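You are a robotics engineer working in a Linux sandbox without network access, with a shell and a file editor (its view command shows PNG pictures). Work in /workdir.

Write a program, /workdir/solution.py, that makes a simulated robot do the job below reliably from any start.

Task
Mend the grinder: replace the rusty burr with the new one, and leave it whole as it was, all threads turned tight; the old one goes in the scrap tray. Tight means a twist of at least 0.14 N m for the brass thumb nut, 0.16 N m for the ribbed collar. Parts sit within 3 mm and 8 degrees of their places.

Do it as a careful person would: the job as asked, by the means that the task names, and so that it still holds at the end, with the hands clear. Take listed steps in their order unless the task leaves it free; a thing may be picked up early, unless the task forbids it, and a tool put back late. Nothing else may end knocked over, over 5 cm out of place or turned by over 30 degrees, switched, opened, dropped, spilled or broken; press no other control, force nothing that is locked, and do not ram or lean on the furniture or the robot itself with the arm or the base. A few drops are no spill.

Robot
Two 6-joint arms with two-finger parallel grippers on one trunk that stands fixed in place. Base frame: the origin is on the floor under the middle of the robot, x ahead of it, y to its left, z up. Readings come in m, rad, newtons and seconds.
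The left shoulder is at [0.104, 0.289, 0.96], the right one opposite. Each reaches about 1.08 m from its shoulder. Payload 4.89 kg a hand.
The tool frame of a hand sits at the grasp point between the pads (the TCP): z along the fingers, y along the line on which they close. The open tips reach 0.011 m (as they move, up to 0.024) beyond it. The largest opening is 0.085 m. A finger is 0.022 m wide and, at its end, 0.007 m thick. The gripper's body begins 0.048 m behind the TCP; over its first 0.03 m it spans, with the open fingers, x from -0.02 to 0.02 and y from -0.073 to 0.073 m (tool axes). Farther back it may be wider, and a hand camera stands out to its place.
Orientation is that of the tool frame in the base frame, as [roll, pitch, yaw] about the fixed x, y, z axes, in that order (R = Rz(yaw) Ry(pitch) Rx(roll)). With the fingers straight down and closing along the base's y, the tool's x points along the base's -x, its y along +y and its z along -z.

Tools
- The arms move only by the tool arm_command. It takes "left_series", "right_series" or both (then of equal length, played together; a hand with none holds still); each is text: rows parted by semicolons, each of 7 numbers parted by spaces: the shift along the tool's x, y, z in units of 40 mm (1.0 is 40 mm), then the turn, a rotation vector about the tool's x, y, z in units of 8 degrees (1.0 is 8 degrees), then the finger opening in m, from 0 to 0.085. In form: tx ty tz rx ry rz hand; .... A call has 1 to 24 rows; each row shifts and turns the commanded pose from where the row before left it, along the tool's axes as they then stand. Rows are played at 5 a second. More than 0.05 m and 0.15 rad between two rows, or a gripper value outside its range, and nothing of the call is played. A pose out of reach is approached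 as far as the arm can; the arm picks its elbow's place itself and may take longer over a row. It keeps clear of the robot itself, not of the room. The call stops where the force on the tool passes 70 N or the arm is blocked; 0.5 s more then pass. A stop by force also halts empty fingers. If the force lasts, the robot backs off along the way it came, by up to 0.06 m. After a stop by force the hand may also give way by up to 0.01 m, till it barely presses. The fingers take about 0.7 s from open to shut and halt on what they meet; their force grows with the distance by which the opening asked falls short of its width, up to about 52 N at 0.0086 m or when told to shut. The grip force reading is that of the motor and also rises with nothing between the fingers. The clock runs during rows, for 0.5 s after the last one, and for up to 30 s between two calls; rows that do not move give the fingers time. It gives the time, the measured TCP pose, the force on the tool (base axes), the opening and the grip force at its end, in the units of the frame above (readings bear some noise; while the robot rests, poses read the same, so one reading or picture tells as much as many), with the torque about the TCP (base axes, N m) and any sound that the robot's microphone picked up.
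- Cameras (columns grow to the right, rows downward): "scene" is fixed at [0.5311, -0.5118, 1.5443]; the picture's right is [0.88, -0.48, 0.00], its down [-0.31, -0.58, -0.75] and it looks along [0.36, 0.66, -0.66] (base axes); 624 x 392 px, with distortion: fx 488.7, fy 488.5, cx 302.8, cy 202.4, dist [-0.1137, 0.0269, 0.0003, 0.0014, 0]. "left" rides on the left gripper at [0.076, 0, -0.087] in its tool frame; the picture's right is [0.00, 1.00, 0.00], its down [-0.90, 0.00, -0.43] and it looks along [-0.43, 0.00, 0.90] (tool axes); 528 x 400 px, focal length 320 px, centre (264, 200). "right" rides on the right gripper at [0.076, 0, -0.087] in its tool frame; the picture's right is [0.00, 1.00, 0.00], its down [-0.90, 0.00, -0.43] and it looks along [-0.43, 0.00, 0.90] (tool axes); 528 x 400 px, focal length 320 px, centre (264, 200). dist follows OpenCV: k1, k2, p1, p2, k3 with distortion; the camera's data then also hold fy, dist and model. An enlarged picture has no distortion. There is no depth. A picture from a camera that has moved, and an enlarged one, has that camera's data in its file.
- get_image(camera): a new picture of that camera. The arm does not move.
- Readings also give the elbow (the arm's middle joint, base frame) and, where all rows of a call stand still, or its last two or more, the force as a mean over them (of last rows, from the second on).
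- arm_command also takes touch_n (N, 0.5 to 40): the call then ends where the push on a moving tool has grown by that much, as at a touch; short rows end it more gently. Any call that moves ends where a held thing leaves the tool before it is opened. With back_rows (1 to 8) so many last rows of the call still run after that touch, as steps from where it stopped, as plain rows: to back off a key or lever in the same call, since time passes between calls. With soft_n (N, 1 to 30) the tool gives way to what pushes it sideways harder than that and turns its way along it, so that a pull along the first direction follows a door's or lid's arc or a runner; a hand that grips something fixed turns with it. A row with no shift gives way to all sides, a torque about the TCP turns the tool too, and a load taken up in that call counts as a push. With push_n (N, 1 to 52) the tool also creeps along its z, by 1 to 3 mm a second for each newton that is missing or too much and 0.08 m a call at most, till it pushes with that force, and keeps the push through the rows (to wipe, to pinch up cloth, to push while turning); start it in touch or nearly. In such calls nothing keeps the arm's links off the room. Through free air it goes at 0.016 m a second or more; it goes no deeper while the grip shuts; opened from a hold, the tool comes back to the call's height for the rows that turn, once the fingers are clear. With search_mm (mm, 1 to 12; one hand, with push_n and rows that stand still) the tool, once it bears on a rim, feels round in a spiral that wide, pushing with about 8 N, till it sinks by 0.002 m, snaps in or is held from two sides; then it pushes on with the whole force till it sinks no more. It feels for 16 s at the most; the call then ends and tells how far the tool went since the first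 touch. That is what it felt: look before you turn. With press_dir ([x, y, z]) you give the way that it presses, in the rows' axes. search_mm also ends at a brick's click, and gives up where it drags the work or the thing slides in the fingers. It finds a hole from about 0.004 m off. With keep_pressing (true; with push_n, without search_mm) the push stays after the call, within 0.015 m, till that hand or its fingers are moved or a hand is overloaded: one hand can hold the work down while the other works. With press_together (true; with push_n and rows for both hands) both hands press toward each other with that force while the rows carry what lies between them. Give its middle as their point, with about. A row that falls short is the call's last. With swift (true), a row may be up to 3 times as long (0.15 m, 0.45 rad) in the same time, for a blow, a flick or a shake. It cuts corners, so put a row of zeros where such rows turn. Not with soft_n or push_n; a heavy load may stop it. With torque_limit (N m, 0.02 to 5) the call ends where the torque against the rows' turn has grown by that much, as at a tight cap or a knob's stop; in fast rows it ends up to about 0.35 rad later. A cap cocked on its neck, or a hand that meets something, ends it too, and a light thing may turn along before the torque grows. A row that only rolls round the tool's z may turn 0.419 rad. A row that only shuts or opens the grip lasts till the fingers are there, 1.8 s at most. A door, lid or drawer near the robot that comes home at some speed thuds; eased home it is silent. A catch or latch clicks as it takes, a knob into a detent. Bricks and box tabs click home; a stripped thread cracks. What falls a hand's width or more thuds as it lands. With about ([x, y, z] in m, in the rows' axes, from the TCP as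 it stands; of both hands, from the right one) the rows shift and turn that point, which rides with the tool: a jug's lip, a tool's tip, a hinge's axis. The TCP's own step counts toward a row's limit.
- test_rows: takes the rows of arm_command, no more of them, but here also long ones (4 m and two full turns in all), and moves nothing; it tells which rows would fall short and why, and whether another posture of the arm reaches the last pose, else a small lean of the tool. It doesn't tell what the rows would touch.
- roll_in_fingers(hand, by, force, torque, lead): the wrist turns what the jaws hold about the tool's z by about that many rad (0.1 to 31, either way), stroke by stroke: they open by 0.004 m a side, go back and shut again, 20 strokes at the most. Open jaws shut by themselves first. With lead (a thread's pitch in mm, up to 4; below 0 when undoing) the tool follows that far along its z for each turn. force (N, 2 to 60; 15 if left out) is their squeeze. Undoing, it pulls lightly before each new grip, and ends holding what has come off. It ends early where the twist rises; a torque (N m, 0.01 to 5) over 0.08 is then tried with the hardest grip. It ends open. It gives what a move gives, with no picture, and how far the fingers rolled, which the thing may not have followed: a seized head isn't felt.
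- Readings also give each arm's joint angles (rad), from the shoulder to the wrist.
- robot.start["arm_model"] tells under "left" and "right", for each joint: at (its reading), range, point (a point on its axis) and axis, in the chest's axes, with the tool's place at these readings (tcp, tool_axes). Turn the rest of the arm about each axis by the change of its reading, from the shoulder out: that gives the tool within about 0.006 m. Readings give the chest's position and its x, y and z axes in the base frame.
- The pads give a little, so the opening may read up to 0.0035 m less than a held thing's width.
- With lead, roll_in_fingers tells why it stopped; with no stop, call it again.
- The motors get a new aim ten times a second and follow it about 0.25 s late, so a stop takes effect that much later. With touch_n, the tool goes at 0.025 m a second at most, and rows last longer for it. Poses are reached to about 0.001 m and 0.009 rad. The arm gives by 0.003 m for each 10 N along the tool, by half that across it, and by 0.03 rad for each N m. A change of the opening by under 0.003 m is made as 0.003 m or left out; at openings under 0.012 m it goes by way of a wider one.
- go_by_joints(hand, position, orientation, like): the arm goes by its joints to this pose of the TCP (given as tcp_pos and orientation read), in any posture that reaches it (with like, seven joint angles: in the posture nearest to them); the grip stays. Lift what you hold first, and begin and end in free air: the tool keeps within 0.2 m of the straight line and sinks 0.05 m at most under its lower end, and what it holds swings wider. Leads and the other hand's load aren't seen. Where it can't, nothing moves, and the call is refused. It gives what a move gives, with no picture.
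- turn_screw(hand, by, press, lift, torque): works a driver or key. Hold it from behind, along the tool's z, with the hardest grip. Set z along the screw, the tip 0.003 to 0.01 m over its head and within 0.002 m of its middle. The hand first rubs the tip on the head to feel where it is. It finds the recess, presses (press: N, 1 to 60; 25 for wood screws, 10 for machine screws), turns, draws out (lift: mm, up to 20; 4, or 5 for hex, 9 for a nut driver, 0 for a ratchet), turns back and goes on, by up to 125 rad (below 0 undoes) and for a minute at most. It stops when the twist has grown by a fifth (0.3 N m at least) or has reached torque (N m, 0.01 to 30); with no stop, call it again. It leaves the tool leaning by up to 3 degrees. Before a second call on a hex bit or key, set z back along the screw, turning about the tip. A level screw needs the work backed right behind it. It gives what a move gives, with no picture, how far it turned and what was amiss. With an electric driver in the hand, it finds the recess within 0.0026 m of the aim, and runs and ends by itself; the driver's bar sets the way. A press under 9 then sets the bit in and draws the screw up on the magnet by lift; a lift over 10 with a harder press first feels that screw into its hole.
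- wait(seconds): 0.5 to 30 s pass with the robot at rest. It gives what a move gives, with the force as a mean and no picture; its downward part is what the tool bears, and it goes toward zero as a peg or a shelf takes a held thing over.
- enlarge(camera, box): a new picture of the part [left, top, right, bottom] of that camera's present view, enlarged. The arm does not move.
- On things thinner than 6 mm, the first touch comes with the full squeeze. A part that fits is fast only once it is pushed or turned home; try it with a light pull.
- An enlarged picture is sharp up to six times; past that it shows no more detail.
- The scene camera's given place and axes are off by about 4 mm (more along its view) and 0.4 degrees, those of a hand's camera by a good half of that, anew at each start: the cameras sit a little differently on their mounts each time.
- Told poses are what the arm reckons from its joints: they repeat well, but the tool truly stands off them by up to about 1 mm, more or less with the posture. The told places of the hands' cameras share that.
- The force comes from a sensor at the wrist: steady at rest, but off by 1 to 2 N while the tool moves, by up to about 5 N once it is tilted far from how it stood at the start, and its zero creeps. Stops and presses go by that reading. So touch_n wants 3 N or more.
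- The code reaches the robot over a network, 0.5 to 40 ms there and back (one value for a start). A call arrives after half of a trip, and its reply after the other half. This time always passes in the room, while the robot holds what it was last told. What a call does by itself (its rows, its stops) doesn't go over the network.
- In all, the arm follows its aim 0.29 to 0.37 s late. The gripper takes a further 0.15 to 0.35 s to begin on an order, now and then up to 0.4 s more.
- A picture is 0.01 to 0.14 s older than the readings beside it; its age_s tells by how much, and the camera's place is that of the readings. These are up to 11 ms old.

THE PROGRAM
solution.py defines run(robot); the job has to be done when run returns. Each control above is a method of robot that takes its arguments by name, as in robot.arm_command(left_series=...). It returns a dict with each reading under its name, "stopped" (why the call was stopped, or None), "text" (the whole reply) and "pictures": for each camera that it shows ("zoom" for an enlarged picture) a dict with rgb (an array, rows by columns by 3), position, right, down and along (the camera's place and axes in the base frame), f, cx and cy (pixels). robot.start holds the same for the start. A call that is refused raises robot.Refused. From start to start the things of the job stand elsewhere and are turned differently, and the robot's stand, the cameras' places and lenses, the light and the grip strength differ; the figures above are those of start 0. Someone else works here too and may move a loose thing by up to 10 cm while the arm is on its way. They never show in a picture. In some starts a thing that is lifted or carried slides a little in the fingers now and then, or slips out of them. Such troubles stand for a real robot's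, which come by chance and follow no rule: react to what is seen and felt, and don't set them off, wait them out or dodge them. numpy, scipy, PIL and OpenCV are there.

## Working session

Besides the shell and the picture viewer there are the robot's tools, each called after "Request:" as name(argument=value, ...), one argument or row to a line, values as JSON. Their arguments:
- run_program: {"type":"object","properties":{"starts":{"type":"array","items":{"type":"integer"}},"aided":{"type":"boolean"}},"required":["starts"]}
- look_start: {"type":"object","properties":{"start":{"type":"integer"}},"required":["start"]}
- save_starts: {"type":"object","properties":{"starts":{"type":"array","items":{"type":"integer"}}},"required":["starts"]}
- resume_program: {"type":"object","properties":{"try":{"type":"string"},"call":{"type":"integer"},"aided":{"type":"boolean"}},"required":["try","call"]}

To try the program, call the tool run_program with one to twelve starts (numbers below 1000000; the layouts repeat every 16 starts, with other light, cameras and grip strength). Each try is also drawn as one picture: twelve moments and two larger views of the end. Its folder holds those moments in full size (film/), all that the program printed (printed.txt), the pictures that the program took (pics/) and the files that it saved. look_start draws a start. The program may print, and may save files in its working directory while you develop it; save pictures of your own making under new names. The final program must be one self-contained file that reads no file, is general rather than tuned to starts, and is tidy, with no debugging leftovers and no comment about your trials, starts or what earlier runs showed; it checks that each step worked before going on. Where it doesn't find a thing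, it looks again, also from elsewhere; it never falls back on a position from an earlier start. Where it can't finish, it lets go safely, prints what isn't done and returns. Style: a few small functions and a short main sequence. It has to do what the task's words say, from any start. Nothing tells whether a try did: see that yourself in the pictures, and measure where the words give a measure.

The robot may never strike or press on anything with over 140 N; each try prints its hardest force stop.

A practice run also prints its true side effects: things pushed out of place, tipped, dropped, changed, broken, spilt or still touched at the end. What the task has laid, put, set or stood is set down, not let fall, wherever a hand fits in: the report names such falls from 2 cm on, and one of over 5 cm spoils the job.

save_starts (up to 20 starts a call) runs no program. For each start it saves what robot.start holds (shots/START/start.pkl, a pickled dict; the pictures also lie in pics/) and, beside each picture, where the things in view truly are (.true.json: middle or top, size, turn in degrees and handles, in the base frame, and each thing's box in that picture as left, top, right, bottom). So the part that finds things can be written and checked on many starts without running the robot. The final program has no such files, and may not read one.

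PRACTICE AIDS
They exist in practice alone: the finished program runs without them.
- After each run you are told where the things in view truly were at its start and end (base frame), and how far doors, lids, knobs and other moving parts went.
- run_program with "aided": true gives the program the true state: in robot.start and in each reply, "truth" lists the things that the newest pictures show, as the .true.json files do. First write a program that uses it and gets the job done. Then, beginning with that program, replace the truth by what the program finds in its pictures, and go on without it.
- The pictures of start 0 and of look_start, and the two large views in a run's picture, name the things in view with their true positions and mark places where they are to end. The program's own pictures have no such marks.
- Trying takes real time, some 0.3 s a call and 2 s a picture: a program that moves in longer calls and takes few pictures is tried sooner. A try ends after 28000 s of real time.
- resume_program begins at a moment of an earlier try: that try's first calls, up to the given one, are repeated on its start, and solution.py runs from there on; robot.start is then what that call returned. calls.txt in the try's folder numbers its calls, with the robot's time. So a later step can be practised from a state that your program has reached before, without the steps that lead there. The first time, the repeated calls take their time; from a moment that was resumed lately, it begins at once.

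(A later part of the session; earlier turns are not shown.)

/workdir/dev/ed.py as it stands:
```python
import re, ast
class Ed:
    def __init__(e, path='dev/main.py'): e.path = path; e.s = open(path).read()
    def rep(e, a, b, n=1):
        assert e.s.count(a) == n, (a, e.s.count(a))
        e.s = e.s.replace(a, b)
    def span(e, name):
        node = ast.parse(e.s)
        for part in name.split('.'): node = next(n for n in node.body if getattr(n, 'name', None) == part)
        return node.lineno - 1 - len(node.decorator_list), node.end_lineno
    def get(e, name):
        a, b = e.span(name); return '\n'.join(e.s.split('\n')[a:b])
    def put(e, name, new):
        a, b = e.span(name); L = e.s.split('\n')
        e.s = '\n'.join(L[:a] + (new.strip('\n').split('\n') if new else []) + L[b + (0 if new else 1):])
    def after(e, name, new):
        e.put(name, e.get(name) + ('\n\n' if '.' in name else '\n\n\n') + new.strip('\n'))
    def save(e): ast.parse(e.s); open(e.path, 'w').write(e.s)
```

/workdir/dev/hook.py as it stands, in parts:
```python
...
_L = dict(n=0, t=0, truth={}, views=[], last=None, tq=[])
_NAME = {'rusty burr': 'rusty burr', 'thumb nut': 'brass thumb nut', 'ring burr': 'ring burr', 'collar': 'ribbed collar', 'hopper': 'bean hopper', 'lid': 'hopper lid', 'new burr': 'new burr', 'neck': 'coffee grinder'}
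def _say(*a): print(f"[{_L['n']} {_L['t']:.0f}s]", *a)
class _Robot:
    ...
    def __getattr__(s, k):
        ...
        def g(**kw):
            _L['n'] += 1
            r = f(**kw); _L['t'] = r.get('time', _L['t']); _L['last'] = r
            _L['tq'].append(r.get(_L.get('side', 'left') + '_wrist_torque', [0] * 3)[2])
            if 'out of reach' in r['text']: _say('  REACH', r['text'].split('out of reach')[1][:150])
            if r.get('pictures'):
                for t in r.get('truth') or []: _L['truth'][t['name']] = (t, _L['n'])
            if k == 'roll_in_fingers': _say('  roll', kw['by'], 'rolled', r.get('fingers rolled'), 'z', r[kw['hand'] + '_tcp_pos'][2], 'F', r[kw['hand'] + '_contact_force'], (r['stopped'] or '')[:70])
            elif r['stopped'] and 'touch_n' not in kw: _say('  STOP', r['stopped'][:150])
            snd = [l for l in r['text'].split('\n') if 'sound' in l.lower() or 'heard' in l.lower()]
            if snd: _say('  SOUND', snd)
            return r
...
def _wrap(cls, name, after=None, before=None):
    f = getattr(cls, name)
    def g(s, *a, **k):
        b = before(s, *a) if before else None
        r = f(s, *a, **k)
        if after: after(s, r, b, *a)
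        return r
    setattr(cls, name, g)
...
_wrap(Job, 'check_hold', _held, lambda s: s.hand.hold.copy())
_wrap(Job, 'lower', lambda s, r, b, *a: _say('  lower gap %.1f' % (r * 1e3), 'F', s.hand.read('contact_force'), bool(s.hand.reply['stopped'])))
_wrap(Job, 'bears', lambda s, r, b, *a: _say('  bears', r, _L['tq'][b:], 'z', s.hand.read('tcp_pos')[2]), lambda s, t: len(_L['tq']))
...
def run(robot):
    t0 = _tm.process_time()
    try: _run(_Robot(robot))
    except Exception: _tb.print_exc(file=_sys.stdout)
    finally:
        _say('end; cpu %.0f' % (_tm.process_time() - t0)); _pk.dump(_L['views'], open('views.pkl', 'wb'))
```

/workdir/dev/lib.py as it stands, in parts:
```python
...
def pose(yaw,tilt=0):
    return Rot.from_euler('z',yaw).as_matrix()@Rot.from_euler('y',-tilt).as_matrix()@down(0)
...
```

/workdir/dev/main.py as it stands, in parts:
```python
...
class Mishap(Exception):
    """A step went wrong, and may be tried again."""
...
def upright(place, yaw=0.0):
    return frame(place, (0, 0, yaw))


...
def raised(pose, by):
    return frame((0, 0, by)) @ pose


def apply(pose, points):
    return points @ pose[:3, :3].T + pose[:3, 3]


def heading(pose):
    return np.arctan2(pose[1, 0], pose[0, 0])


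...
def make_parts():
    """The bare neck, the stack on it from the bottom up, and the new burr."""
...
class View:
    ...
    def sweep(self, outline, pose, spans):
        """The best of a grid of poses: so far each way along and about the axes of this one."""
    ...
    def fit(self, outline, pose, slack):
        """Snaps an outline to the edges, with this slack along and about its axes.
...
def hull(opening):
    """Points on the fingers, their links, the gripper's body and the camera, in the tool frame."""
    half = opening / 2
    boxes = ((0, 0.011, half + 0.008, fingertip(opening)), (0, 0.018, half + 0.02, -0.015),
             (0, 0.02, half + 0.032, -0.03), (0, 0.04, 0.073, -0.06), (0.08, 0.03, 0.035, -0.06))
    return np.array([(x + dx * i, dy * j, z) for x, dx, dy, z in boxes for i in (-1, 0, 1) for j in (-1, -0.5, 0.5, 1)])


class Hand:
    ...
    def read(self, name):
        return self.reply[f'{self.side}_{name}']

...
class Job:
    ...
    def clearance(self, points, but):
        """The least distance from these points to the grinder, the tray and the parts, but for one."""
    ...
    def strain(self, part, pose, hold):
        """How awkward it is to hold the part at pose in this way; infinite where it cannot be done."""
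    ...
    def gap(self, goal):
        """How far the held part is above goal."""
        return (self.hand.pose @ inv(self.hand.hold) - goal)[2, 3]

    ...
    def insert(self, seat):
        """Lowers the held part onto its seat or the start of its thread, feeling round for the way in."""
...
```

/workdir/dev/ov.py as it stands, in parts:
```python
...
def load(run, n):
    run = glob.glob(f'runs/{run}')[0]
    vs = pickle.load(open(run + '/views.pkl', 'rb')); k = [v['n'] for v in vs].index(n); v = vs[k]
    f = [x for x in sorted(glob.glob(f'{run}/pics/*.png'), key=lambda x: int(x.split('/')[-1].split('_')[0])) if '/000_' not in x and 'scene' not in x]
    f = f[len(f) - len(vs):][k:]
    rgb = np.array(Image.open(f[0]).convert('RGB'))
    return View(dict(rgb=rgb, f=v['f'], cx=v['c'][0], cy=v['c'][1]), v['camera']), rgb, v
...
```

View /workdir/dev/o.png

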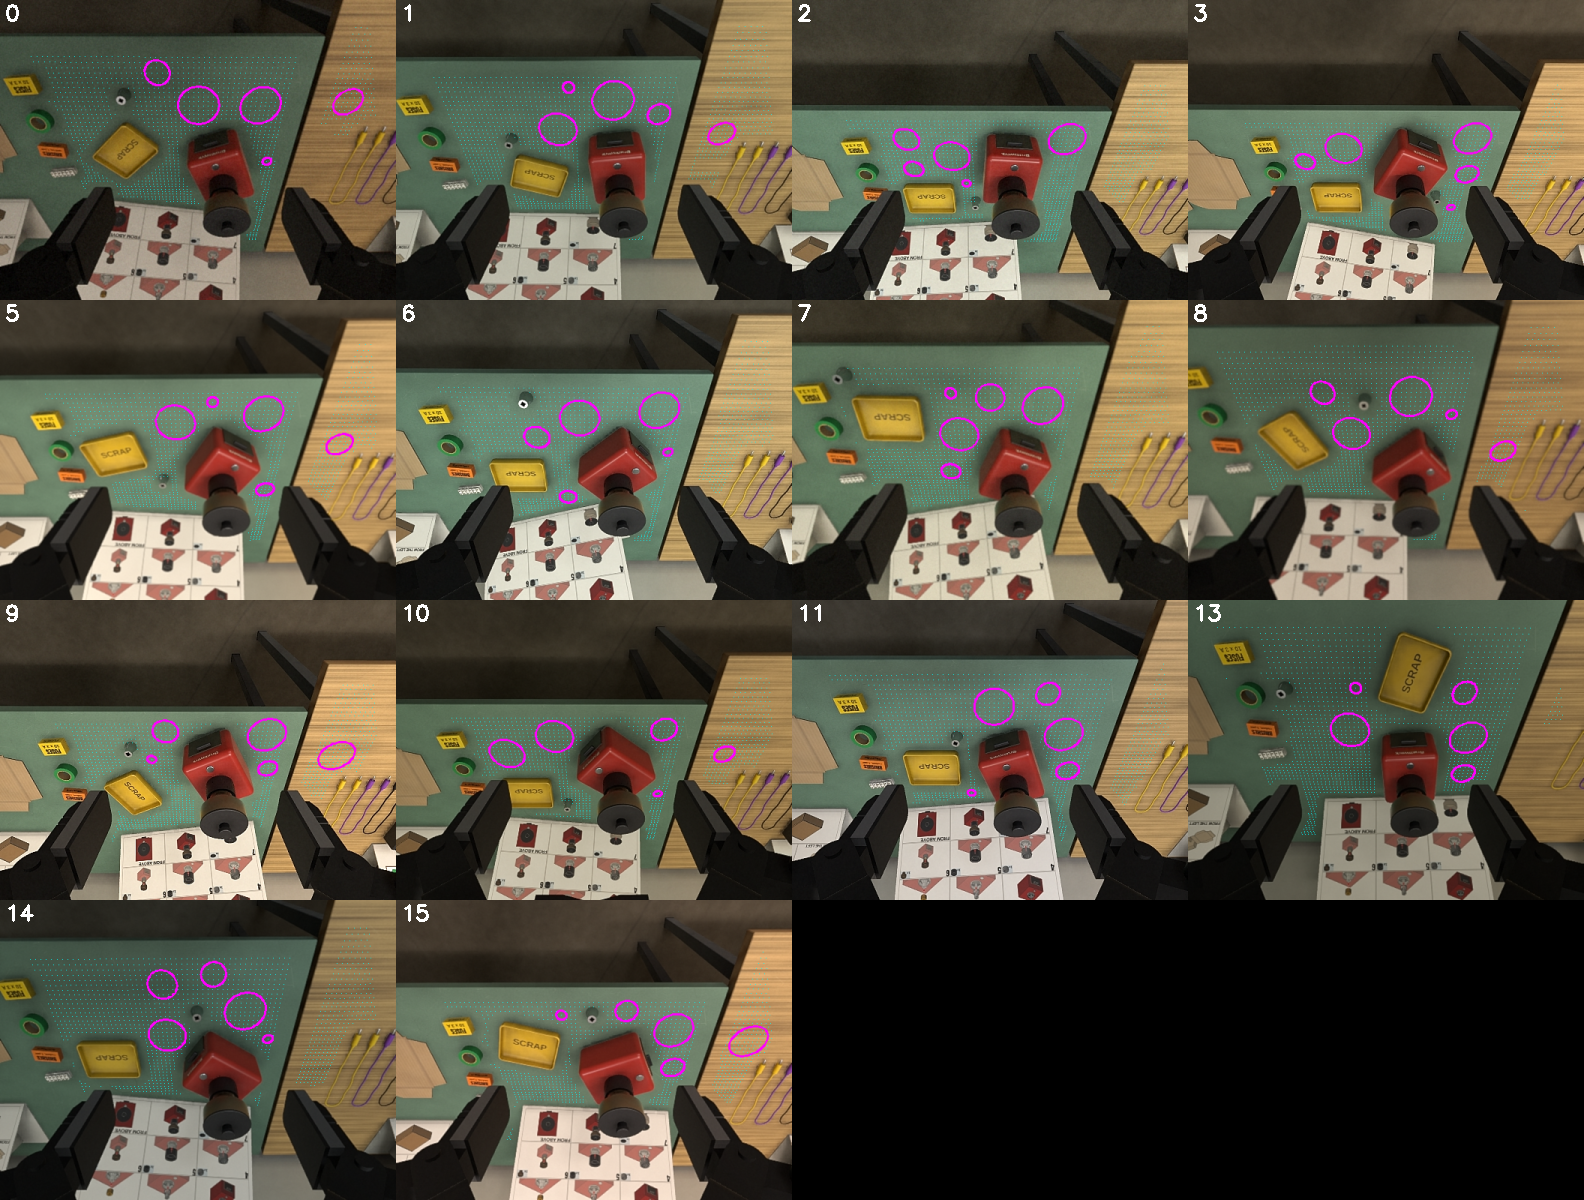

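```bash
cd /workdir; python3 - <<'EOF'
import sys; sys.path.insert(0, 'dev')
from ed import Ed
e = Ed()
e.put('Job.free_spot', '''
    def free_spot(self, part, hold):
        """A place on the bench for a part held in this way: roomy, clear of the hand and near the grinder."""
        places, room = self.room
        for other in self.parts:
            if other is not part and other.pose is not None:
                room = np.minimum(room, norm((places - other.pose[:3, 3])[:, :2], axis=1) - other.radius - 0.01)
        costs = 0.15 * norm(places - self.grinder[:3, 3], axis=1) - np.minimum(room - part.radius, 0.045)
        tips, best, least = np.outer((-1, 1), (0, part.width / 2 + 0.015, 0)), None, np.inf
        for index, turn in itertools.product(np.argsort(costs), (0, 0.6, -0.6, 1.2, -1.2)):
            if costs[index] < least and room[index] > part.radius + 0.008:
                spot = upright(places[index] + (0, 0, part.height), heading(part.pose) + turn)
                cost = costs[index] + 0.02 * self.strain(part, spot, hold)
                if cost < least and all(room[norm(places - tip, axis=1).argmin()] > 0 for tip in apply(spot @ hold, tips)):
                    cost += max(0.0, 0.035 - self.clearance(apply(spot @ hold, hull(part.width + 0.022)), part))
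                    best, least = (spot, cost) if cost < least else (best, least)
        if best is None:
            raise Mishap(f'there is no room for the {part.name}')
        return best
''')
e.save()
EOF
python3 dev/t13.py
```

```text
0 ['lid 45/35', 'hopp 56/37', 'coll 42/37', 'ring 36/95', 'thum 37/22'] True 0.6s
1 ['lid 48/35', 'hopp 32/31', 'coll 43/120', 'ring 48/36', 'thum 51/49'] True 0.3s
2 ['lid 46/41', 'hopp 20/31', 'coll 37/38', 'ring 26/26', 'thum 30/61'] True 0.8s
3 ['lid 45/36', 'hopp 26/32', 'coll 21/23', 'ring 36/62', 'thum 47/48'] True 0.5s
5 ['lid 39/37', 'hopp 30/31', 'coll 45/89', 'ring 24/39', 'thum 45/49'] True 0.3s
6 ['lid 41/33', 'hopp 32/31', 'coll 45/36', 'ring 44/70', 'thum 41/37'] True 0.2s
7 ['lid 45/37', 'hopp 46/33', 'coll 47/34', 'ring 46/36', 'thum 45/98'] True 0.4s
8 ['lid 44/44', 'hopp 26/31', 'coll 46/38', 'ring 44/90', 'thum 47/53'] True 0.3s
9 ['lid 41/152', 'hopp 20/31', 'coll 31/41', 'ring 37/51', 'thum 40/47'] True 0.7s
10 ['lid 45/38', 'hopp 42/181', 'coll 15/36', 'ring 38/35', 'thum 35/43'] True 0.4s
11 ['lid 44/43', 'hopp 38/31', 'coll 35/36', 'ring 68/36', 'thum 45/61'] True 0.4s
13 ['lid 46/47', 'hopp 47/34', 'coll 41/40', 'ring 50/37', 'thum 60/34'] True 0.4s
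14 ['lid 43/36', 'hopp 54/53', 'coll 41/84', 'ring 28/35', 'thum 45/49'] True 0.5s
15 ['lid 31/29', 'hopp 12/31', 'coll 43/55', 'ring 34/41', 'thum 37/12'] True 0.5s
```

```bash
cd /workdir; cat > dev/t14.py <<'EOF'
"""offline check of check_hold"""
import sys, glob, pickle; sys.path.insert(0, 'dev')
from main import *
from ov import load
N = {'thumb nut': 'brass thumb nut', 'collar': 'ribbed collar', 'hopper': 'bean hopper', 'lid': 'hopper lid'}
parts = {p.name: p for p in make_parts()}; res = {}
for run in sorted(sum((glob.glob(f'runs/{r}_*') for r in sys.argv[1:]), [])):
    try: views = pickle.load(open(run + '/views.pkl', 'rb'))
    except Exception: continue
    for v in views:
        if v['by'] != 'check_hold' or not v['truth']: continue
        t = [t for t in v['truth'] if t['name'] == N.get(v['held'], v['held'])]
        if not t or t[0]['tilt'] > 3: continue
        t = t[0]; part = parts[v['held']]; pose = v['tool'] @ inv(v['hold'])
        view, rgb, _ = load(run[5:], v['n'])
        true = t['foot_top_z'][1] - (0.0195 if v['held'] == 'lid' else 0) - pose[2, 3]
        for extra in (0, 0.005):
            p = raised(pose, extra)
            seen = view.sweep(part.outline, raised(p, -0.004), (0.0006, 0.0006, 0.007, 0, 0, 0))
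            seen, share = view.fit(part.outline, seen, (0.0005, 0.0005, 0.003, 0, 0, 0))
            err = ((seen - pose)[2, 3] - true) * 1e3
            res.setdefault(v['held'], []).append((err, share))
            if abs(err) > 2.5 or share < 0.3: print(run[5:], v['n'], v['held'], extra, 'true %.1f err %.1f share %.2f' % (true * 1e3, err, share))
for k, r in res.items():
    r = np.array(r); print(k, len(r), 'err mean %.2f sd %.2f' % (r[:, 0].mean(), r[:, 0].std()), 'share min %.2f med %.2f' % (r[:, 1].min(), np.median(r[:, 1])))
EOF
python3 dev/t14.py 019 015
```

```text
lid 50 err mean 0.60 sd 0.57 share min 0.65 med 0.74
hopper 46 err mean -0.01 sd 0.51 share min 0.40 med 0.72
collar 48 err mean -0.22 sd 0.59 share min 0.65 med 0.84
ring burr 48 err mean -0.04 sd 0.54 share min 0.82 med 0.91
rusty burr 24 err mean -0.32 sd 0.54 share min 0.67 med 0.73
thumb nut 48 err mean -0.06 sd 0.58 share min 0.71 med 0.86
new burr 26 err mean -0.01 sd 0.58 share min 0.35 med 0.77
```

```bash
cd /workdir; python3 - <<'EOF'
s = open('dev/hook.py').read()
s = s.replace('''def _say(*a): print(f"[{_L['n']} {_L['t']:.0f}s]", *a)''', '''import builtins as _bi
_LOG = open('log.txt', 'w'); _OUT = []
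def _say(*a): _bi.print(f"[{_L['n']} {_L['t']:.0f}s]", *a, file=_LOG, flush=True)
def print(*a):
    _say('!!', *a); _OUT.append(f"[{_L['n']}] " + ' '.join(map(str, a))[:70])''')
s = s.replace("""if snd: _say('  SOUND', snd)""", """if snd: _say('  SOUND', snd); 'thud' in snd[0] and _OUT.append(f"[{_L['n']}] thud")""")
s = s.replace("""_wrap(Job, 'lower', lambda s, r, b, *a: _say('  lower gap %.1f' % (r * 1e3), 'F', s.hand.read('contact_force'), bool(s.hand.reply['stopped'])))""",
"""_wrap(Job, 'lower', lambda s, r, b, goal, *a: (_L.update(job=s, goal=goal), _say('  lower gap %.1f' % (s.gap(goal) * 1e3), 'F', s.hand.read('contact_force'))))
_wrap(Hand, 'press', lambda s, r, b, f: _say('  press', f, 'off', (s.pose @ inv(s.hold) - _L['goal'])[:3, 3] * 1e3, 'F', s.read('contact_force'), (s.reply['stopped'] or '')[30:100]))""")
s = s.replace("except Exception: _tb.print_exc(file=_sys.stdout)", "except Exception: _tb.print_exc(file=_LOG); _OUT.append(_tb.format_exc()[-400:])")
s = s.replace("""_pk.dump(_L['views'], open('views.pkl', 'wb'))""", """_pk.dump(_L['views'], open('views.pkl', 'wb'))
        _bi.print(' | '.join(_OUT if len(_OUT) < 8 else _OUT[:5] + ['...'] + _OUT[-2:]))""")
open('dev/hook.py', 'w').write(s)
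EOF
cat dev/main.py dev/hook.py > solution.py; python3 -c "
import ast; ast.parse(open('solution.py').read())"
```

```text
(no output)
```

Request:
run_program(
  starts=[18,25,34,35,36,40,41,42,44,45,47,49],
  aided=true,
)

```text
start 18: the program ran to its end; ended at 938 s after 283 calls; force stops 0; side effects: none; picture: runs/026_start18/film.png
truly, at the start (base frame, m): coffee grinder middle [0.798, 0.004, 0.808], turned -94.0 degrees; new burr middle [0.957, -0.079, 0.755], turned 21.0 degrees; bean hopper middle [0.803, 0.004, 0.899], turned -94.0 degrees; hopper lid middle [0.803, 0.004, 0.941], turned -94.0 degrees; ribbed collar middle [0.803, 0.004, 0.857], turned -94.0 degrees; scrap top [0.94, -0.2, 0.744], turned -90.0 degrees
truly, at the end (base frame, m): coffee grinder middle [0.798, 0.004, 0.808], turned -94.0 degrees; bean hopper middle [0.802, 0.004, 0.899], turned -96.0 degrees; hopper lid middle [0.802, 0.003, 0.941], turned -100.0 degrees; ribbed collar middle [0.803, 0.004, 0.858], turned -92.0 degrees; rusty burr middle [0.937, -0.202, 0.759], turned -90.0 degrees; scrap top [0.94, -0.2, 0.744], turned -90.0 degrees
truly, parts that move: spares box lid flap turns from 90 (shut) to 0 (open) degrees: 0 at the start, 0 to 0 on the way, 0 at the end; spares box left lid wing turns from 90 (shut) to 0 (open) degrees: 0 at the start, 0 to 0 on the way, 0 at the end; spares box lid turns from 90 (shut) to 0 (open) degrees: 0 at the start, 0 to 0 on the way, 0 at the end; spares box right lid wing turns from 90 (shut) to 0 (open) degrees: 0 at the start, 0 to 0 on the way, 0 at the end
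[281] The grinder is mended.

start 25: the program ran to its end; ended at 965 s after 285 calls; force stops 0; side effects: none; picture: runs/026_start25/film.png
truly, at the start (base frame, m): coffee grinder middle [0.845, 0.178, 0.808], turned -63.0 degrees; new burr middle [0.821, -0.022, 0.755], turned -157.0 degrees; bean hopper middle [0.85, 0.18, 0.899], turned -63.0 degrees; hopper lid middle [0.85, 0.18, 0.941], turned -63.0 degrees; ribbed collar middle [0.85, 0.18, 0.857], turned -63.0 degrees; scrap top [0.969, -0.035, 0.744], turned 28.0 degrees
truly, at the end (base frame, m): coffee grinder middle [0.845, 0.178, 0.808], turned -63.0 degrees; bean hopper middle [0.849, 0.181, 0.899], turned -63.0 degrees; hopper lid middle [0.849, 0.18, 0.941], turned -36.0 degrees; ribbed collar middle [0.85, 0.18, 0.858], turned -61.0 degrees; rusty burr middle [0.968, -0.033, 0.759], turned -61.0 degrees; scrap top [0.969, -0.035, 0.744], turned 28.0 degrees
truly, parts that move: spares box lid flap turns from 90 (shut) to 0 (open) degrees: 0 at the start, 0 to 0 on the way, 0 at the end; spares box left lid wing turns from 90 (shut) to 0 (open) degrees: 0 at the start, 0 to 0 on the way, 0 at the end; spares box lid turns from 90 (shut) to 0 (open) degrees: 0 at the start, 0 to 0 on the way, 0 at the end; spares box right lid wing turns from 90 (shut) to 0 (open) degrees: 0 at the start, 0 to 0 on the way, 0 at the end
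[283] The grinder is mended.

start 34: the program ran to its end; ended at 931 s after 282 calls; force stops 0; side effects: none; picture: runs/026_start34/film.png
truly, at the start (base frame, m): coffee grinder middle [0.798, 0.004, 0.808], turned -94.0 degrees; new burr middle [0.957, -0.079, 0.755], turned 21.0 degrees; bean hopper middle [0.803, 0.004, 0.899], turned -94.0 degrees; hopper lid middle [0.803, 0.004, 0.941], turned -94.0 degrees; ribbed collar middle [0.803, 0.004, 0.857], turned -94.0 degrees; scrap top [0.94, -0.2, 0.744], turned -90.0 degrees
truly, at the end (base frame, m): coffee grinder middle [0.798, 0.004, 0.808], turned -94.0 degrees; bean hopper middle [0.802, 0.004, 0.899], turned -97.0 degrees; hopper lid middle [0.803, 0.004, 0.941], turned -99.0 degrees; ribbed collar middle [0.803, 0.004, 0.858], turned -92.0 degrees; rusty burr middle [0.936, -0.201, 0.759], turned -90.0 degrees; scrap top [0.94, -0.2, 0.744], turned -90.0 degrees
truly, parts that move: spares box lid flap turns from 90 (shut) to 0 (open) degrees: 0 at the start, 0 to 0 on the way, 0 at the end; spares box left lid wing turns from 90 (shut) to 0 (open) degrees: 0 at the start, 0 to 0 on the way, 0 at the end; spares box lid turns from 90 (shut) to 0 (open) degrees: 0 at the start, 0 to 0 on the way, 0 at the end; spares box right lid wing turns from 90 (shut) to 0 (open) degrees: 0 at the start, 0 to 0 on the way, 0 at the end
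[280] The grinder is mended.

start 35: the program ran to its end; ended at 983 s after 292 calls; force stops 0; side effects: none; picture: runs/026_start35/film.png
truly, at the start (base frame, m): coffee grinder middle [0.646, 0.035, 0.808], turned -115.0 degrees; new burr middle [0.785, 0.119, 0.755], turned 25.0 degrees; bean hopper middle [0.651, 0.032, 0.899], turned -115.0 degrees; hopper lid middle [0.651, 0.032, 0.941], turned -115.0 degrees; ribbed collar middle [0.651, 0.032, 0.857], turned -115.0 degrees; scrap top [0.79, -0.15, 0.744], turned -90.0 degrees; yellow carton middle [0.615, -0.295, 0.749], turned -86.0 degrees; green tape roll middle [0.697, -0.295, 0.749], turned -90.0 degrees; orange carton middle [0.775, -0.295, 0.749], turned -96.0 degrees
truly, at the end (base frame, m): coffee grinder middle [0.646, 0.036, 0.808], turned -118.0 degrees; bean hopper middle [0.649, 0.033, 0.899], turned -115.0 degrees; hopper lid middle [0.649, 0.033, 0.941], turned -139.0 degrees; ribbed collar middle [0.65, 0.034, 0.858], turned 155.0 degrees; rusty burr middle [0.789, -0.147, 0.759], turned -135.0 degrees; scrap top [0.79, -0.15, 0.744], turned -90.0 degrees
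truly, parts that move: spares box lid flap turns from 90 (shut) to 0 (open) degrees: 0 at the start, 0 to 0 on the way, 0 at the end; spares box left lid wing turns from 90 (shut) to 0 (open) degrees: 0 at the start, 0 to 0 on the way, 0 at the end; spares box lid turns from 90 (shut) to 0 (open) degrees: 0 at the start, 0 to 0 on the way, 0 at the end; spares box right lid wing turns from 90 (shut) to 0 (open) degrees: 0 at the start, 0 to 0 on the way, 0 at the end
[290] The grinder is mended.

start 36: the program ran to its end; ended at 969 s after 293 calls; force stops 0; side effects: none; picture: runs/026_start36/film.png
truly, at the start (base frame, m): coffee grinder middle [0.876, 0.076, 0.808], turned -107.0 degrees; new burr middle [0.721, -0.055, 0.755], turned -44.0 degrees; bean hopper middle [0.881, 0.075, 0.899], turned -107.0 degrees; hopper lid middle [0.881, 0.075, 0.941], turned -107.0 degrees; ribbed collar middle [0.881, 0.075, 0.857], turned -107.0 degrees; scrap top [0.841, -0.179, 0.744], turned -156.0 degrees
truly, at the end (base frame, m): coffee grinder middle [0.876, 0.076, 0.808], turned -107.0 degrees; bean hopper middle [0.881, 0.075, 0.899], turned -108.0 degrees; hopper lid middle [0.881, 0.074, 0.941], turned -124.0 degrees; ribbed collar middle [0.881, 0.075, 0.858], turned -106.0 degrees; rusty burr middle [0.841, -0.176, 0.759], turned -112.0 degrees; scrap top [0.841, -0.179, 0.744], turned -156.0 degrees
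truly, parts that move: spares box lid flap turns from 90 (shut) to 0 (open) degrees: 0 at the start, 0 to 0 on the way, 0 at the end; spares box lid turns from 90 (shut) to 0 (open) degrees: 0 at the start, 0 to 0 on the way, 0 at the end; spares box right lid wing turns from 90 (shut) to 0 (open) degrees: 0 at the start, 0 to 0 on the way, 0 at the end
[135] the rusty burr slipped out of the fingers | [291] The grinder is mended.

start 40: the program ran to its end; ended at 933 s after 286 calls; force stops 0; side effects: none; picture: runs/026_start40/film.png
truly, at the start (base frame, m): coffee grinder middle [0.909, 0.181, 0.808], turned -139.0 degrees; new burr middle [0.765, 0.08, 0.755], turned 9.0 degrees; bean hopper middle [0.912, 0.177, 0.899], turned -139.0 degrees; hopper lid middle [0.912, 0.177, 0.941], turned -139.0 degrees; ribbed collar middle [0.912, 0.177, 0.857], turned -139.0 degrees; scrap top [0.864, -0.084, 0.744], turned -152.0 degrees
truly, at the end (base frame, m): coffee grinder middle [0.909, 0.181, 0.808], turned -139.0 degrees; bean hopper middle [0.912, 0.178, 0.899], turned -140.0 degrees; hopper lid middle [0.911, 0.178, 0.941], turned 171.0 degrees; ribbed collar middle [0.912, 0.177, 0.858], turned -138.0 degrees; rusty burr middle [0.862, -0.082, 0.759], turned -153.0 degrees; scrap top [0.864, -0.084, 0.744], turned -152.0 degrees
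truly, parts that move: spares box lid flap turns from 90 (shut) to 0 (open) degrees: 0 at the start, 0 to 0 on the way, 0 at the end; spares box left lid wing turns from 90 (shut) to 0 (open) degrees: 0 at the start, 0 to 0 on the way, 0 at the end; spares box lid turns from 90 (shut) to 0 (open) degrees: 0 at the start, 0 to 0 on the way, 0 at the end; spares box right lid wing turns from 90 (shut) to 0 (open) degrees: 0 at the start, 0 to 0 on the way, 0 at the end
[284] The grinder is mended.

start 41: the program ran to its end; ended at 967 s after 285 calls; force stops 0; side effects: none; picture: runs/026_start41/film.png
truly, at the start (base frame, m): coffee grinder middle [0.845, 0.178, 0.808], turned -63.0 degrees; new burr middle [0.821, -0.022, 0.755], turned -157.0 degrees; bean hopper middle [0.85, 0.18, 0.899], turned -63.0 degrees; hopper lid middle [0.85, 0.18, 0.941], turned -63.0 degrees; ribbed collar middle [0.85, 0.18, 0.857], turned -63.0 degrees; scrap top [0.969, -0.035, 0.744], turned 28.0 degrees
truly, at the end (base frame, m): coffee grinder middle [0.845, 0.178, 0.808], turned -63.0 degrees; bean hopper middle [0.85, 0.18, 0.899], turned -63.0 degrees; hopper lid middle [0.849, 0.18, 0.941], turned -36.0 degrees; ribbed collar middle [0.85, 0.18, 0.858], turned -62.0 degrees; rusty burr middle [0.968, -0.034, 0.759], turned -61.0 degrees; scrap top [0.969, -0.035, 0.744], turned 28.0 degrees
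truly, parts that move: spares box lid flap turns from 90 (shut) to 0 (open) degrees: 0 at the start, 0 to 0 on the way, 0 at the end; spares box lid turns from 90 (shut) to 0 (open) degrees: 0 at the start, 0 to 0 on the way, 0 at the end; spares box right lid wing turns from 90 (shut) to 0 (open) degrees: 0 at the start, 0 to 0 on the way, 0 at the end; spares box left lid wing turns from 90 (shut) to 0 (open) degrees: 0 at the start, 0 to 0 on the way, 0 at the end
[283] The grinder is mended.

start 42: the program ran to its end; ended at 1010 s after 295 calls; force stops 0; side effects: none; picture: runs/026_start42/film.png
truly, at the start (base frame, m): coffee grinder middle [0.707, 0.072, 0.808], turned -38.0 degrees; new burr middle [0.887, -0.045, 0.755], turned -64.0 degrees; bean hopper middle [0.71, 0.076, 0.899], turned -38.0 degrees; hopper lid middle [0.71, 0.076, 0.941], turned -38.0 degrees; ribbed collar middle [0.71, 0.076, 0.857], turned -38.0 degrees; scrap top [0.84, -0.15, 0.744], turned -90.0 degrees; yellow plug middle [0.786, 0.415, 0.746], turned -90.0 degrees; yellow plug middle [0.786, 0.455, 0.746], turned -90.0 degrees; purple plug middle [0.786, 0.49, 0.746], turned -90.0 degrees; purple plug middle [0.786, 0.53, 0.746], turned -90.0 degrees
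truly, at the end (base frame, m): coffee grinder middle [0.707, 0.073, 0.808], turned -38.0 degrees; rusty burr middle [0.842, -0.149, 0.759], turned -45.0 degrees; scrap top [0.84, -0.15, 0.744], turned -90.0 degrees
truly, parts that move: spares box lid flap turns from 90 (shut) to 0 (open) degrees: 0 at the start, 0 to 0 on the way, 0 at the end; spares box left lid wing turns from 90 (shut) to 0 (open) degrees: 0 at the start, 0 to 0 on the way, 0 at the end; spares box lid turns from 90 (shut) to 0 (open) degrees: 0 at the start, 0 to 0 on the way, 0 at the end; spares box right lid wing turns from 90 (shut) to 0 (open) degrees: 0 at the start, 0 to 0 on the way, 0 at the end
[134] the rusty burr slipped out of the fingers | [293] The grinder is mended.

start 44: the program ran to its end; ended at 952 s after 285 calls; force stops 0; side effects: none; picture: runs/026_start44/film.png
truly, at the start (base frame, m): coffee grinder middle [0.804, 0.194, 0.808], turned -100.0 degrees; new burr middle [0.715, -0.043, 0.755], turned -92.0 degrees; bean hopper middle [0.809, 0.193, 0.899], turned -100.0 degrees; hopper lid middle [0.809, 0.193, 0.941], turned -100.0 degrees; ribbed collar middle [0.809, 0.193, 0.857], turned -100.0 degrees; scrap top [0.854, -0.055, 0.744], turned 177.0 degrees; yellow carton middle [0.715, -0.195, 0.749], turned -86.0 degrees
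truly, at the end (base frame, m): coffee grinder middle [0.804, 0.194, 0.808], turned -100.0 degrees; bean hopper middle [0.81, 0.193, 0.899], turned -97.0 degrees; hopper lid middle [0.81, 0.194, 0.941], turned -111.0 degrees; ribbed collar middle [0.809, 0.193, 0.858], turned -98.0 degrees; rusty burr middle [0.854, -0.055, 0.759], turned -93.0 degrees; scrap top [0.854, -0.055, 0.744], turned 177.0 degrees
truly, parts that move: spares box lid flap turns from 90 (shut) to 0 (open) degrees: 0 at the start, 0 to 0 on the way, 0 at the end; spares box left lid wing turns from 90 (shut) to 0 (open) degrees: 0 at the start, 0 to 0 on the way, 0 at the end; spares box lid turns from 90 (shut) to 0 (open) degrees: 0 at the start, 0 to 0 on the way, 0 at the end; spares box right lid wing turns from 90 (shut) to 0 (open) degrees: 0 at the start, 0 to 0 on the way, 0 at the end
[283] The grinder is mended.

start 45: the program ran to its end; ended at 968 s after 287 calls; force stops 0; side effects: none; picture: runs/026_start45/film.png
truly, at the start (base frame, m): coffee grinder middle [0.851, 0.075, 0.808], turned -87.0 degrees; new burr middle [0.686, -0.175, 0.755], turned 118.0 degrees; bean hopper middle [0.856, 0.076, 0.899], turned -87.0 degrees; hopper lid middle [0.856, 0.076, 0.941], turned -87.0 degrees; ribbed collar middle [0.856, 0.076, 0.857], turned -87.0 degrees; scrap top [0.657, 0.075, 0.744], turned 162.0 degrees; scrap tray middle [0.657, 0.075, 0.751], turned 162.0 degrees; yellow carton middle [0.615, -0.245, 0.749], turned -86.0 degrees; yellow plug middle [0.736, 0.465, 0.746], turned -90.0 degrees
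truly, at the end (base frame, m): coffee grinder middle [0.851, 0.075, 0.808], turned -87.0 degrees; bean hopper middle [0.857, 0.076, 0.899], turned -88.0 degrees; hopper lid middle [0.858, 0.076, 0.941], turned -83.0 degrees; ribbed collar middle [0.856, 0.076, 0.858], turned -174.0 degrees; rusty burr middle [0.657, 0.075, 0.759], turned -103.0 degrees; scrap top [0.657, 0.075, 0.744], turned 162.0 degrees
truly, parts that move: spares box lid flap turns from 90 (shut) to 0 (open) degrees: 0 at the start, 0 to 0 on the way, 0 at the end; spares box lid turns from 90 (shut) to 0 (open) degrees: 0 at the start, 0 to 0 on the way, 0 at the end; spares box left lid wing turns from 90 (shut) to 0 (open) degrees: 0 at the start, 0 to 0 on the way, 0 at the end; spares box right lid wing turns from 90 (shut) to 0 (open) degrees: 0 at the start, 0 to 0 on the way, 0 at the end; spares box back wall turns from 90 (shut) to 0 (open) degrees: -0 at the start, -0 to -0 on the way, -0 at the end
[285] The grinder is mended.

start 47: the program ran to its end; ended at 979 s after 304 calls; force stops 0; side effects: none; picture: runs/026_start47/film.png
truly, at the start (base frame, m): coffee grinder middle [0.852, 0.154, 0.808], turned -158.0 degrees; new burr middle [0.736, 0.096, 0.755], turned -40.0 degrees; bean hopper middle [0.854, 0.15, 0.899], turned -158.0 degrees; hopper lid middle [0.854, 0.15, 0.941], turned -158.0 degrees; ribbed collar middle [0.854, 0.15, 0.857], turned -158.0 degrees; scrap top [0.818, -0.05, 0.744], turned 75.0 degrees; yellow carton middle [0.765, -0.195, 0.749], turned -86.0 degrees
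truly, at the end (base frame, m): coffee grinder middle [0.852, 0.154, 0.808], turned -158.0 degrees; bean hopper middle [0.853, 0.15, 0.899], turned -157.0 degrees; hopper lid middle [0.853, 0.149, 0.941], turned 135.0 degrees; ribbed collar middle [0.854, 0.15, 0.858], turned -162.0 degrees; rusty burr middle [0.816, -0.05, 0.759], turned -150.0 degrees; scrap top [0.818, -0.05, 0.744], turned 75.0 degrees
truly, parts that move: spares box lid flap turns from 90 (shut) to 0 (open) degrees: 0 at the start, 0 to 0 on the way, 0 at the end; spares box left lid wing turns from 90 (shut) to 0 (open) degrees: 0 at the start, 0 to 0 on the way, 0 at the end; spares box lid turns from 90 (shut) to 0 (open) degrees: 0 at the start, 0 to 0 on the way, 0 at the end
[202] the ring burr slipped out of the fingers | [302] The grinder is mended.

start 49: the program ran to its end; ended at 971 s after 285 calls; force stops 0; side effects: none; picture: runs/026_start49/film.png
truly, at the start (base frame, m): coffee grinder middle [0.848, 0.271, 0.808], turned -83.0 degrees; new burr middle [0.803, 0.032, 0.755], turned 155.0 degrees; bean hopper middle [0.853, 0.272, 0.899], turned -83.0 degrees; hopper lid middle [0.853, 0.272, 0.941], turned -83.0 degrees; ribbed collar middle [0.853, 0.272, 0.857], turned -83.0 degrees; scrap top [0.913, 0.081, 0.744], turned -109.0 degrees
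truly, at the end (base frame, m): coffee grinder middle [0.848, 0.271, 0.808], turned -83.0 degrees; bean hopper middle [0.852, 0.272, 0.899], turned -85.0 degrees; hopper lid middle [0.852, 0.272, 0.941], turned -76.0 degrees; ribbed collar middle [0.853, 0.272, 0.858], turned -81.0 degrees; rusty burr middle [0.912, 0.081, 0.759], turned -109.0 degrees; scrap top [0.913, 0.081, 0.744], turned -109.0 degrees
truly, parts that move: spares box lid flap turns from 90 (shut) to 0 (open) degrees: 0 at the start, 0 to 0 on the way, 0 at the end; spares box lid turns from 90 (shut) to 0 (open) degrees: 0 at the start, 0 to 0 on the way, 0 at the end; spares box left lid wing turns from 90 (shut) to 0 (open) degrees: 0 at the start, 0 to 0 on the way, 0 at the end; spares box right lid wing turns from 90 (shut) to 0 (open) degrees: 0 at the start, 0 to 0 on the way, 0 at the end
[283] The grinder is mended.
```

```bash
cd /workdir; for s in 35 45 47 49; do echo "--- $s"; grep "mount collar" -A12 runs/026_start$s/log.txt | grep -E "lower|press|roll|bears|located collar" | cut -c1-170; done; for s in 36 42 47; do echo "--- $s"; grep -B3 -A7 "slipped" runs/026_start$s/log.txt | cut -c1-190; done
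```

```text
--- 35
[224 779s] located collar [759.45 192.43 776.89] sl 0.4 share 0.82 vs expected [-0.1   0.15 -0.44] err [-0.55 -0.57 -0.11] yaw -149.6 true -150.0 tilt 0  G -115.6
[235 797s]   lower gap -1.3 F [0.6, 0.3, 0.6]
[236 799s]   press 3 off [ 0.18 -0.34 -1.29] F [0.4, 0.6, 2.4] 
[237 866s]   roll 31 rolled 17.453 z 0.8719 F [0.3, 0.3, -0.5] 
[238 892s]   roll 31 rolled 1.379 z 0.872 F [-0.1, 0.2, -0.7] the twist at the wrist rose to the torque asked for
[242 899s]   bears True [-0.01, -0.04, 0.27, 0.28] z 0.8721
[246 904s] located collar [650.39  33.79 876.33] sl 0.2 share 0.97 vs expected [0.13 1.31 0.18] err [ 0.39 -0.21  0.33] yaw -115.6 true 155.0 tilt 0 SEATED G -115.6
--- 45
[220 779s] located collar [876.79 225.82 777.7 ] sl 0.2 share 0.75 vs expected [ 0.05 -0.12 -0.09] err [-0.21 -0.18  0.7 ] yaw -155.7 true -156.0 tilt 0  G -86.6
[231 796s]   lower gap -0.7 F [1.1, -0.6, 1.1]
[232 798s]   press 3 off [-0.01  0.47 -0.75] F [0.6, -0.7, 2.6] 
[233 867s]   roll 31 rolled 18.151 z 0.8728 F [1.2, -0.7, -0.2] 
[234 891s]   roll 31 rolled 0.489 z 0.873 F [0.8, 0.1, 0.9] the twist at the wrist rose to the torque asked for
[238 898s]   bears True [0.0, 0.0, 0.3, 0.31] z 0.8731
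[242 903s] located collar [856.93  75.74 876.65] sl 0.3 share 0.77 vs expected [0.33 0.37 0.05] err [ 0.93 -0.26  0.65] yaw -86.6 true -174.0 tilt 0 SEATED G -86.6
--- 47
[237 791s] located collar [823.72 460.09 777.48] sl 0.1 share 0.79 vs expected [ 0.1   0.04 -0.02] err [-0.28  0.09  0.48] yaw -122.8 true -128.0 tilt 0  G -157.6
[248 809s]   lower gap -0.8 F [0.1, -1.4, 2.2]
[249 811s]   press 3 off [ 0.17  0.2  -0.78] F [-0.1, -1.4, 3.7] 
[250 880s]   roll 31 rolled 18.151 z 0.8739 F [0.0, -0.7, 1.3] 
[251 904s]   roll 31 rolled 0.489 z 0.8748 F [-0.8, -0.9, 0.5] the twist at the wrist rose to the torque asked for
[255 912s]   bears True [0.01, 0.03, 0.31, 0.31] z 0.8749
[259 916s] located collar [853.4  149.66 876.63] sl 0.1 share 0.75 vs expected [-0.05  0.22  0.1 ] err [-0.6  -0.34  0.63] yaw -157.6 true -162.0 tilt 0 SEATED G -157.6
--- 49
[218 783s] located collar [752.29 521.41 778.45] sl 0.1 share 0.78 vs expected [ 0.26 -0.21 -0.2 ] err [0.29 0.41 1.45] yaw -82.5 true -82.0 tilt 0  G -83.0
[229 801s]   lower gap -1.0 F [-0.5, -0.1, 1.1]
[230 803s]   press 3 off [ 0.44 -0.02 -1.05] F [-0.3, 0.1, 3.5] 
[231 872s]   roll 31 rolled 18.151 z 0.8725 F [0.0, -0.4, 0.3] 
[232 896s]   roll 31 rolled 0.489 z 0.8732 F [-0.4, 0.0, 0.8] the twist at the wrist rose to the torque asked for
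[236 904s]   bears True [0.0, 0.0, 0.3, 0.3] z 0.8733
[240 909s] located collar [853.47 272.14 877.75] sl 0.1 share 0.78 vs expected [ 0.34 -0.43 -0.04] err [0.47 0.14 1.75] yaw -83.0 true -81.0 tilt 0 SEATED G -83.0
--- 36
[130 485s] located rusty burr [880.36  74.66 864.8 ] sl 0.1 share 0.92 vs expected [ 0.03 -0.04 -0.2 ] err [-0.64 -0.34 -0.2 ] yaw 162.7 true -107.0 tilt 0 SEATED G -107.2
[134 493s]   took rusty burr tilt 15 op 0.0178 ff 40.8
[135 494s]   STOP stopped in row 1 (left hand): the held thing left the tool; the commanded pose is now the measured one
[135 494s] !! the rusty burr slipped out of the fingers
[135 494s] RECOVER holding None [0.8765, 0.0792, 0.9574] ff 29.1
[139 498s] located rusty burr [880.15  74.87 864.51] sl 0.0 share 0.93 vs expected [-0.22  0.21 -0.3 ] err [-0.85 -0.13 -0.49] yaw 162.6 true -107.0 tilt 0 SEATED G -107.2
[143 506s]   took rusty burr tilt 15 op 0.0178 ff 40.8
[149 514s]   hold rusty burr in tool [-2.72 -0.   14.76] changed [0.18 0.   0.64] turn 0.0 share 0.73 op 0.0178 ff 40.7
[151 516s]   lower gap -1.1 F [-0.2, 0.6, 0.8]
[155 520s] located rusty burr [ 840.23 -176.25  773.25] sl 0.2 share 0.97 vs expected [0.27 0.16 0.31] err [-0.77 -0.25 -0.75] yaw 158.3 true -112.0 tilt 0  G -107.2
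[155 520s] ===== mount new burr
--- 42
[125 481s] located thumb nut [609.07 356.06 755.16] sl 0.1 share 0.98 vs expected [-0.59  0.27  1.08] err [0.07 0.06 1.16] yaw -37.5 true -53.0 tilt 0  G -38.2
[125 481s] ===== scrap rusty burr
[130 488s] located rusty burr [709.95  76.17 866.42] sl 0.6 share 0.82 vs expected [ 0.25 -0.33  1.42] err [-0.05  0.17  1.42] yaw 141.8 true -38.0 tilt 0 SEATED G -38.2
[134 495s] !! the rusty burr slipped out of the fingers
[134 495s] RECOVER holding None [0.7021, 0.0777, 0.9068] ff 35.1
[138 499s] located rusty burr [709.73  76.63 866.69] sl 0.2 share 0.81 vs expected [-0.22  0.46  0.27] err [-0.27 -0.37  1.69] yaw 142.3 true -38.0 tilt 0 SEATED G -38.2
[142 507s]   took rusty burr tilt 15 op 0.0176 ff 47.2
[148 514s]   hold rusty burr in tool [-2.32 -0.   14.97] changed [0.27 0.   0.96] turn 0.0 share 0.70 op 0.0176 ff 46.2
[150 517s]   lower gap 1.2 F [1.2, 0.3, 1.7]
[154 521s] located rusty burr [ 842.71 -149.57  775.24] sl 0.2 share 0.98 vs expected [ 0.37 -0.1   0.01] err [ 0.71 -0.57  1.24] yaw 134.7 true -45.0 tilt 0  G -38.2
[154 521s] ===== mount new burr
--- 47
[198 741s] located ring burr [733.44  20.49 765.21] sl 0.0 share 0.97 vs expected [ 0.37  0.01 -0.15] err [0.44 0.49 0.21] yaw -158.5 true -158.0 tilt 0  G -157.6
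[201 747s]   took ring burr tilt 0 op 0.0408 ff 50.2
[202 749s]   STOP stopped in row 5 (left hand): the held thing left the tool; the commanded pose is now the measured one
[202 749s] !! the ring burr slipped out of the fingers
[202 749s] RECOVER holding None [0.7333, 0.0205, 0.9198] ff 2.0
[206 753s]     no ring burr [733.44  20.49 765.21] share 0.87
[208 754s]     no ring burr [733.44  20.49 765.21] share 0.80
[211 758s]     searching ring burr ([0.762, 0.015, 0.752], [0.74, 0.765], 'tilt', 0, 'yaw', -157.0)
[212 758s]     sighted ring burr [762.04  15.49 765.17] share 0.99
[217 763s] located ring burr [762.58  15.48 765.18] sl 0.1 share 0.96 vs expected [29.14 -5.01 -0.03] err [0.58 0.48 0.18] yaw -158.1 true -157.0 tilt 0  G -157.6
[220 770s]   took ring burr tilt 0 op 0.0395 ff 50.8
```

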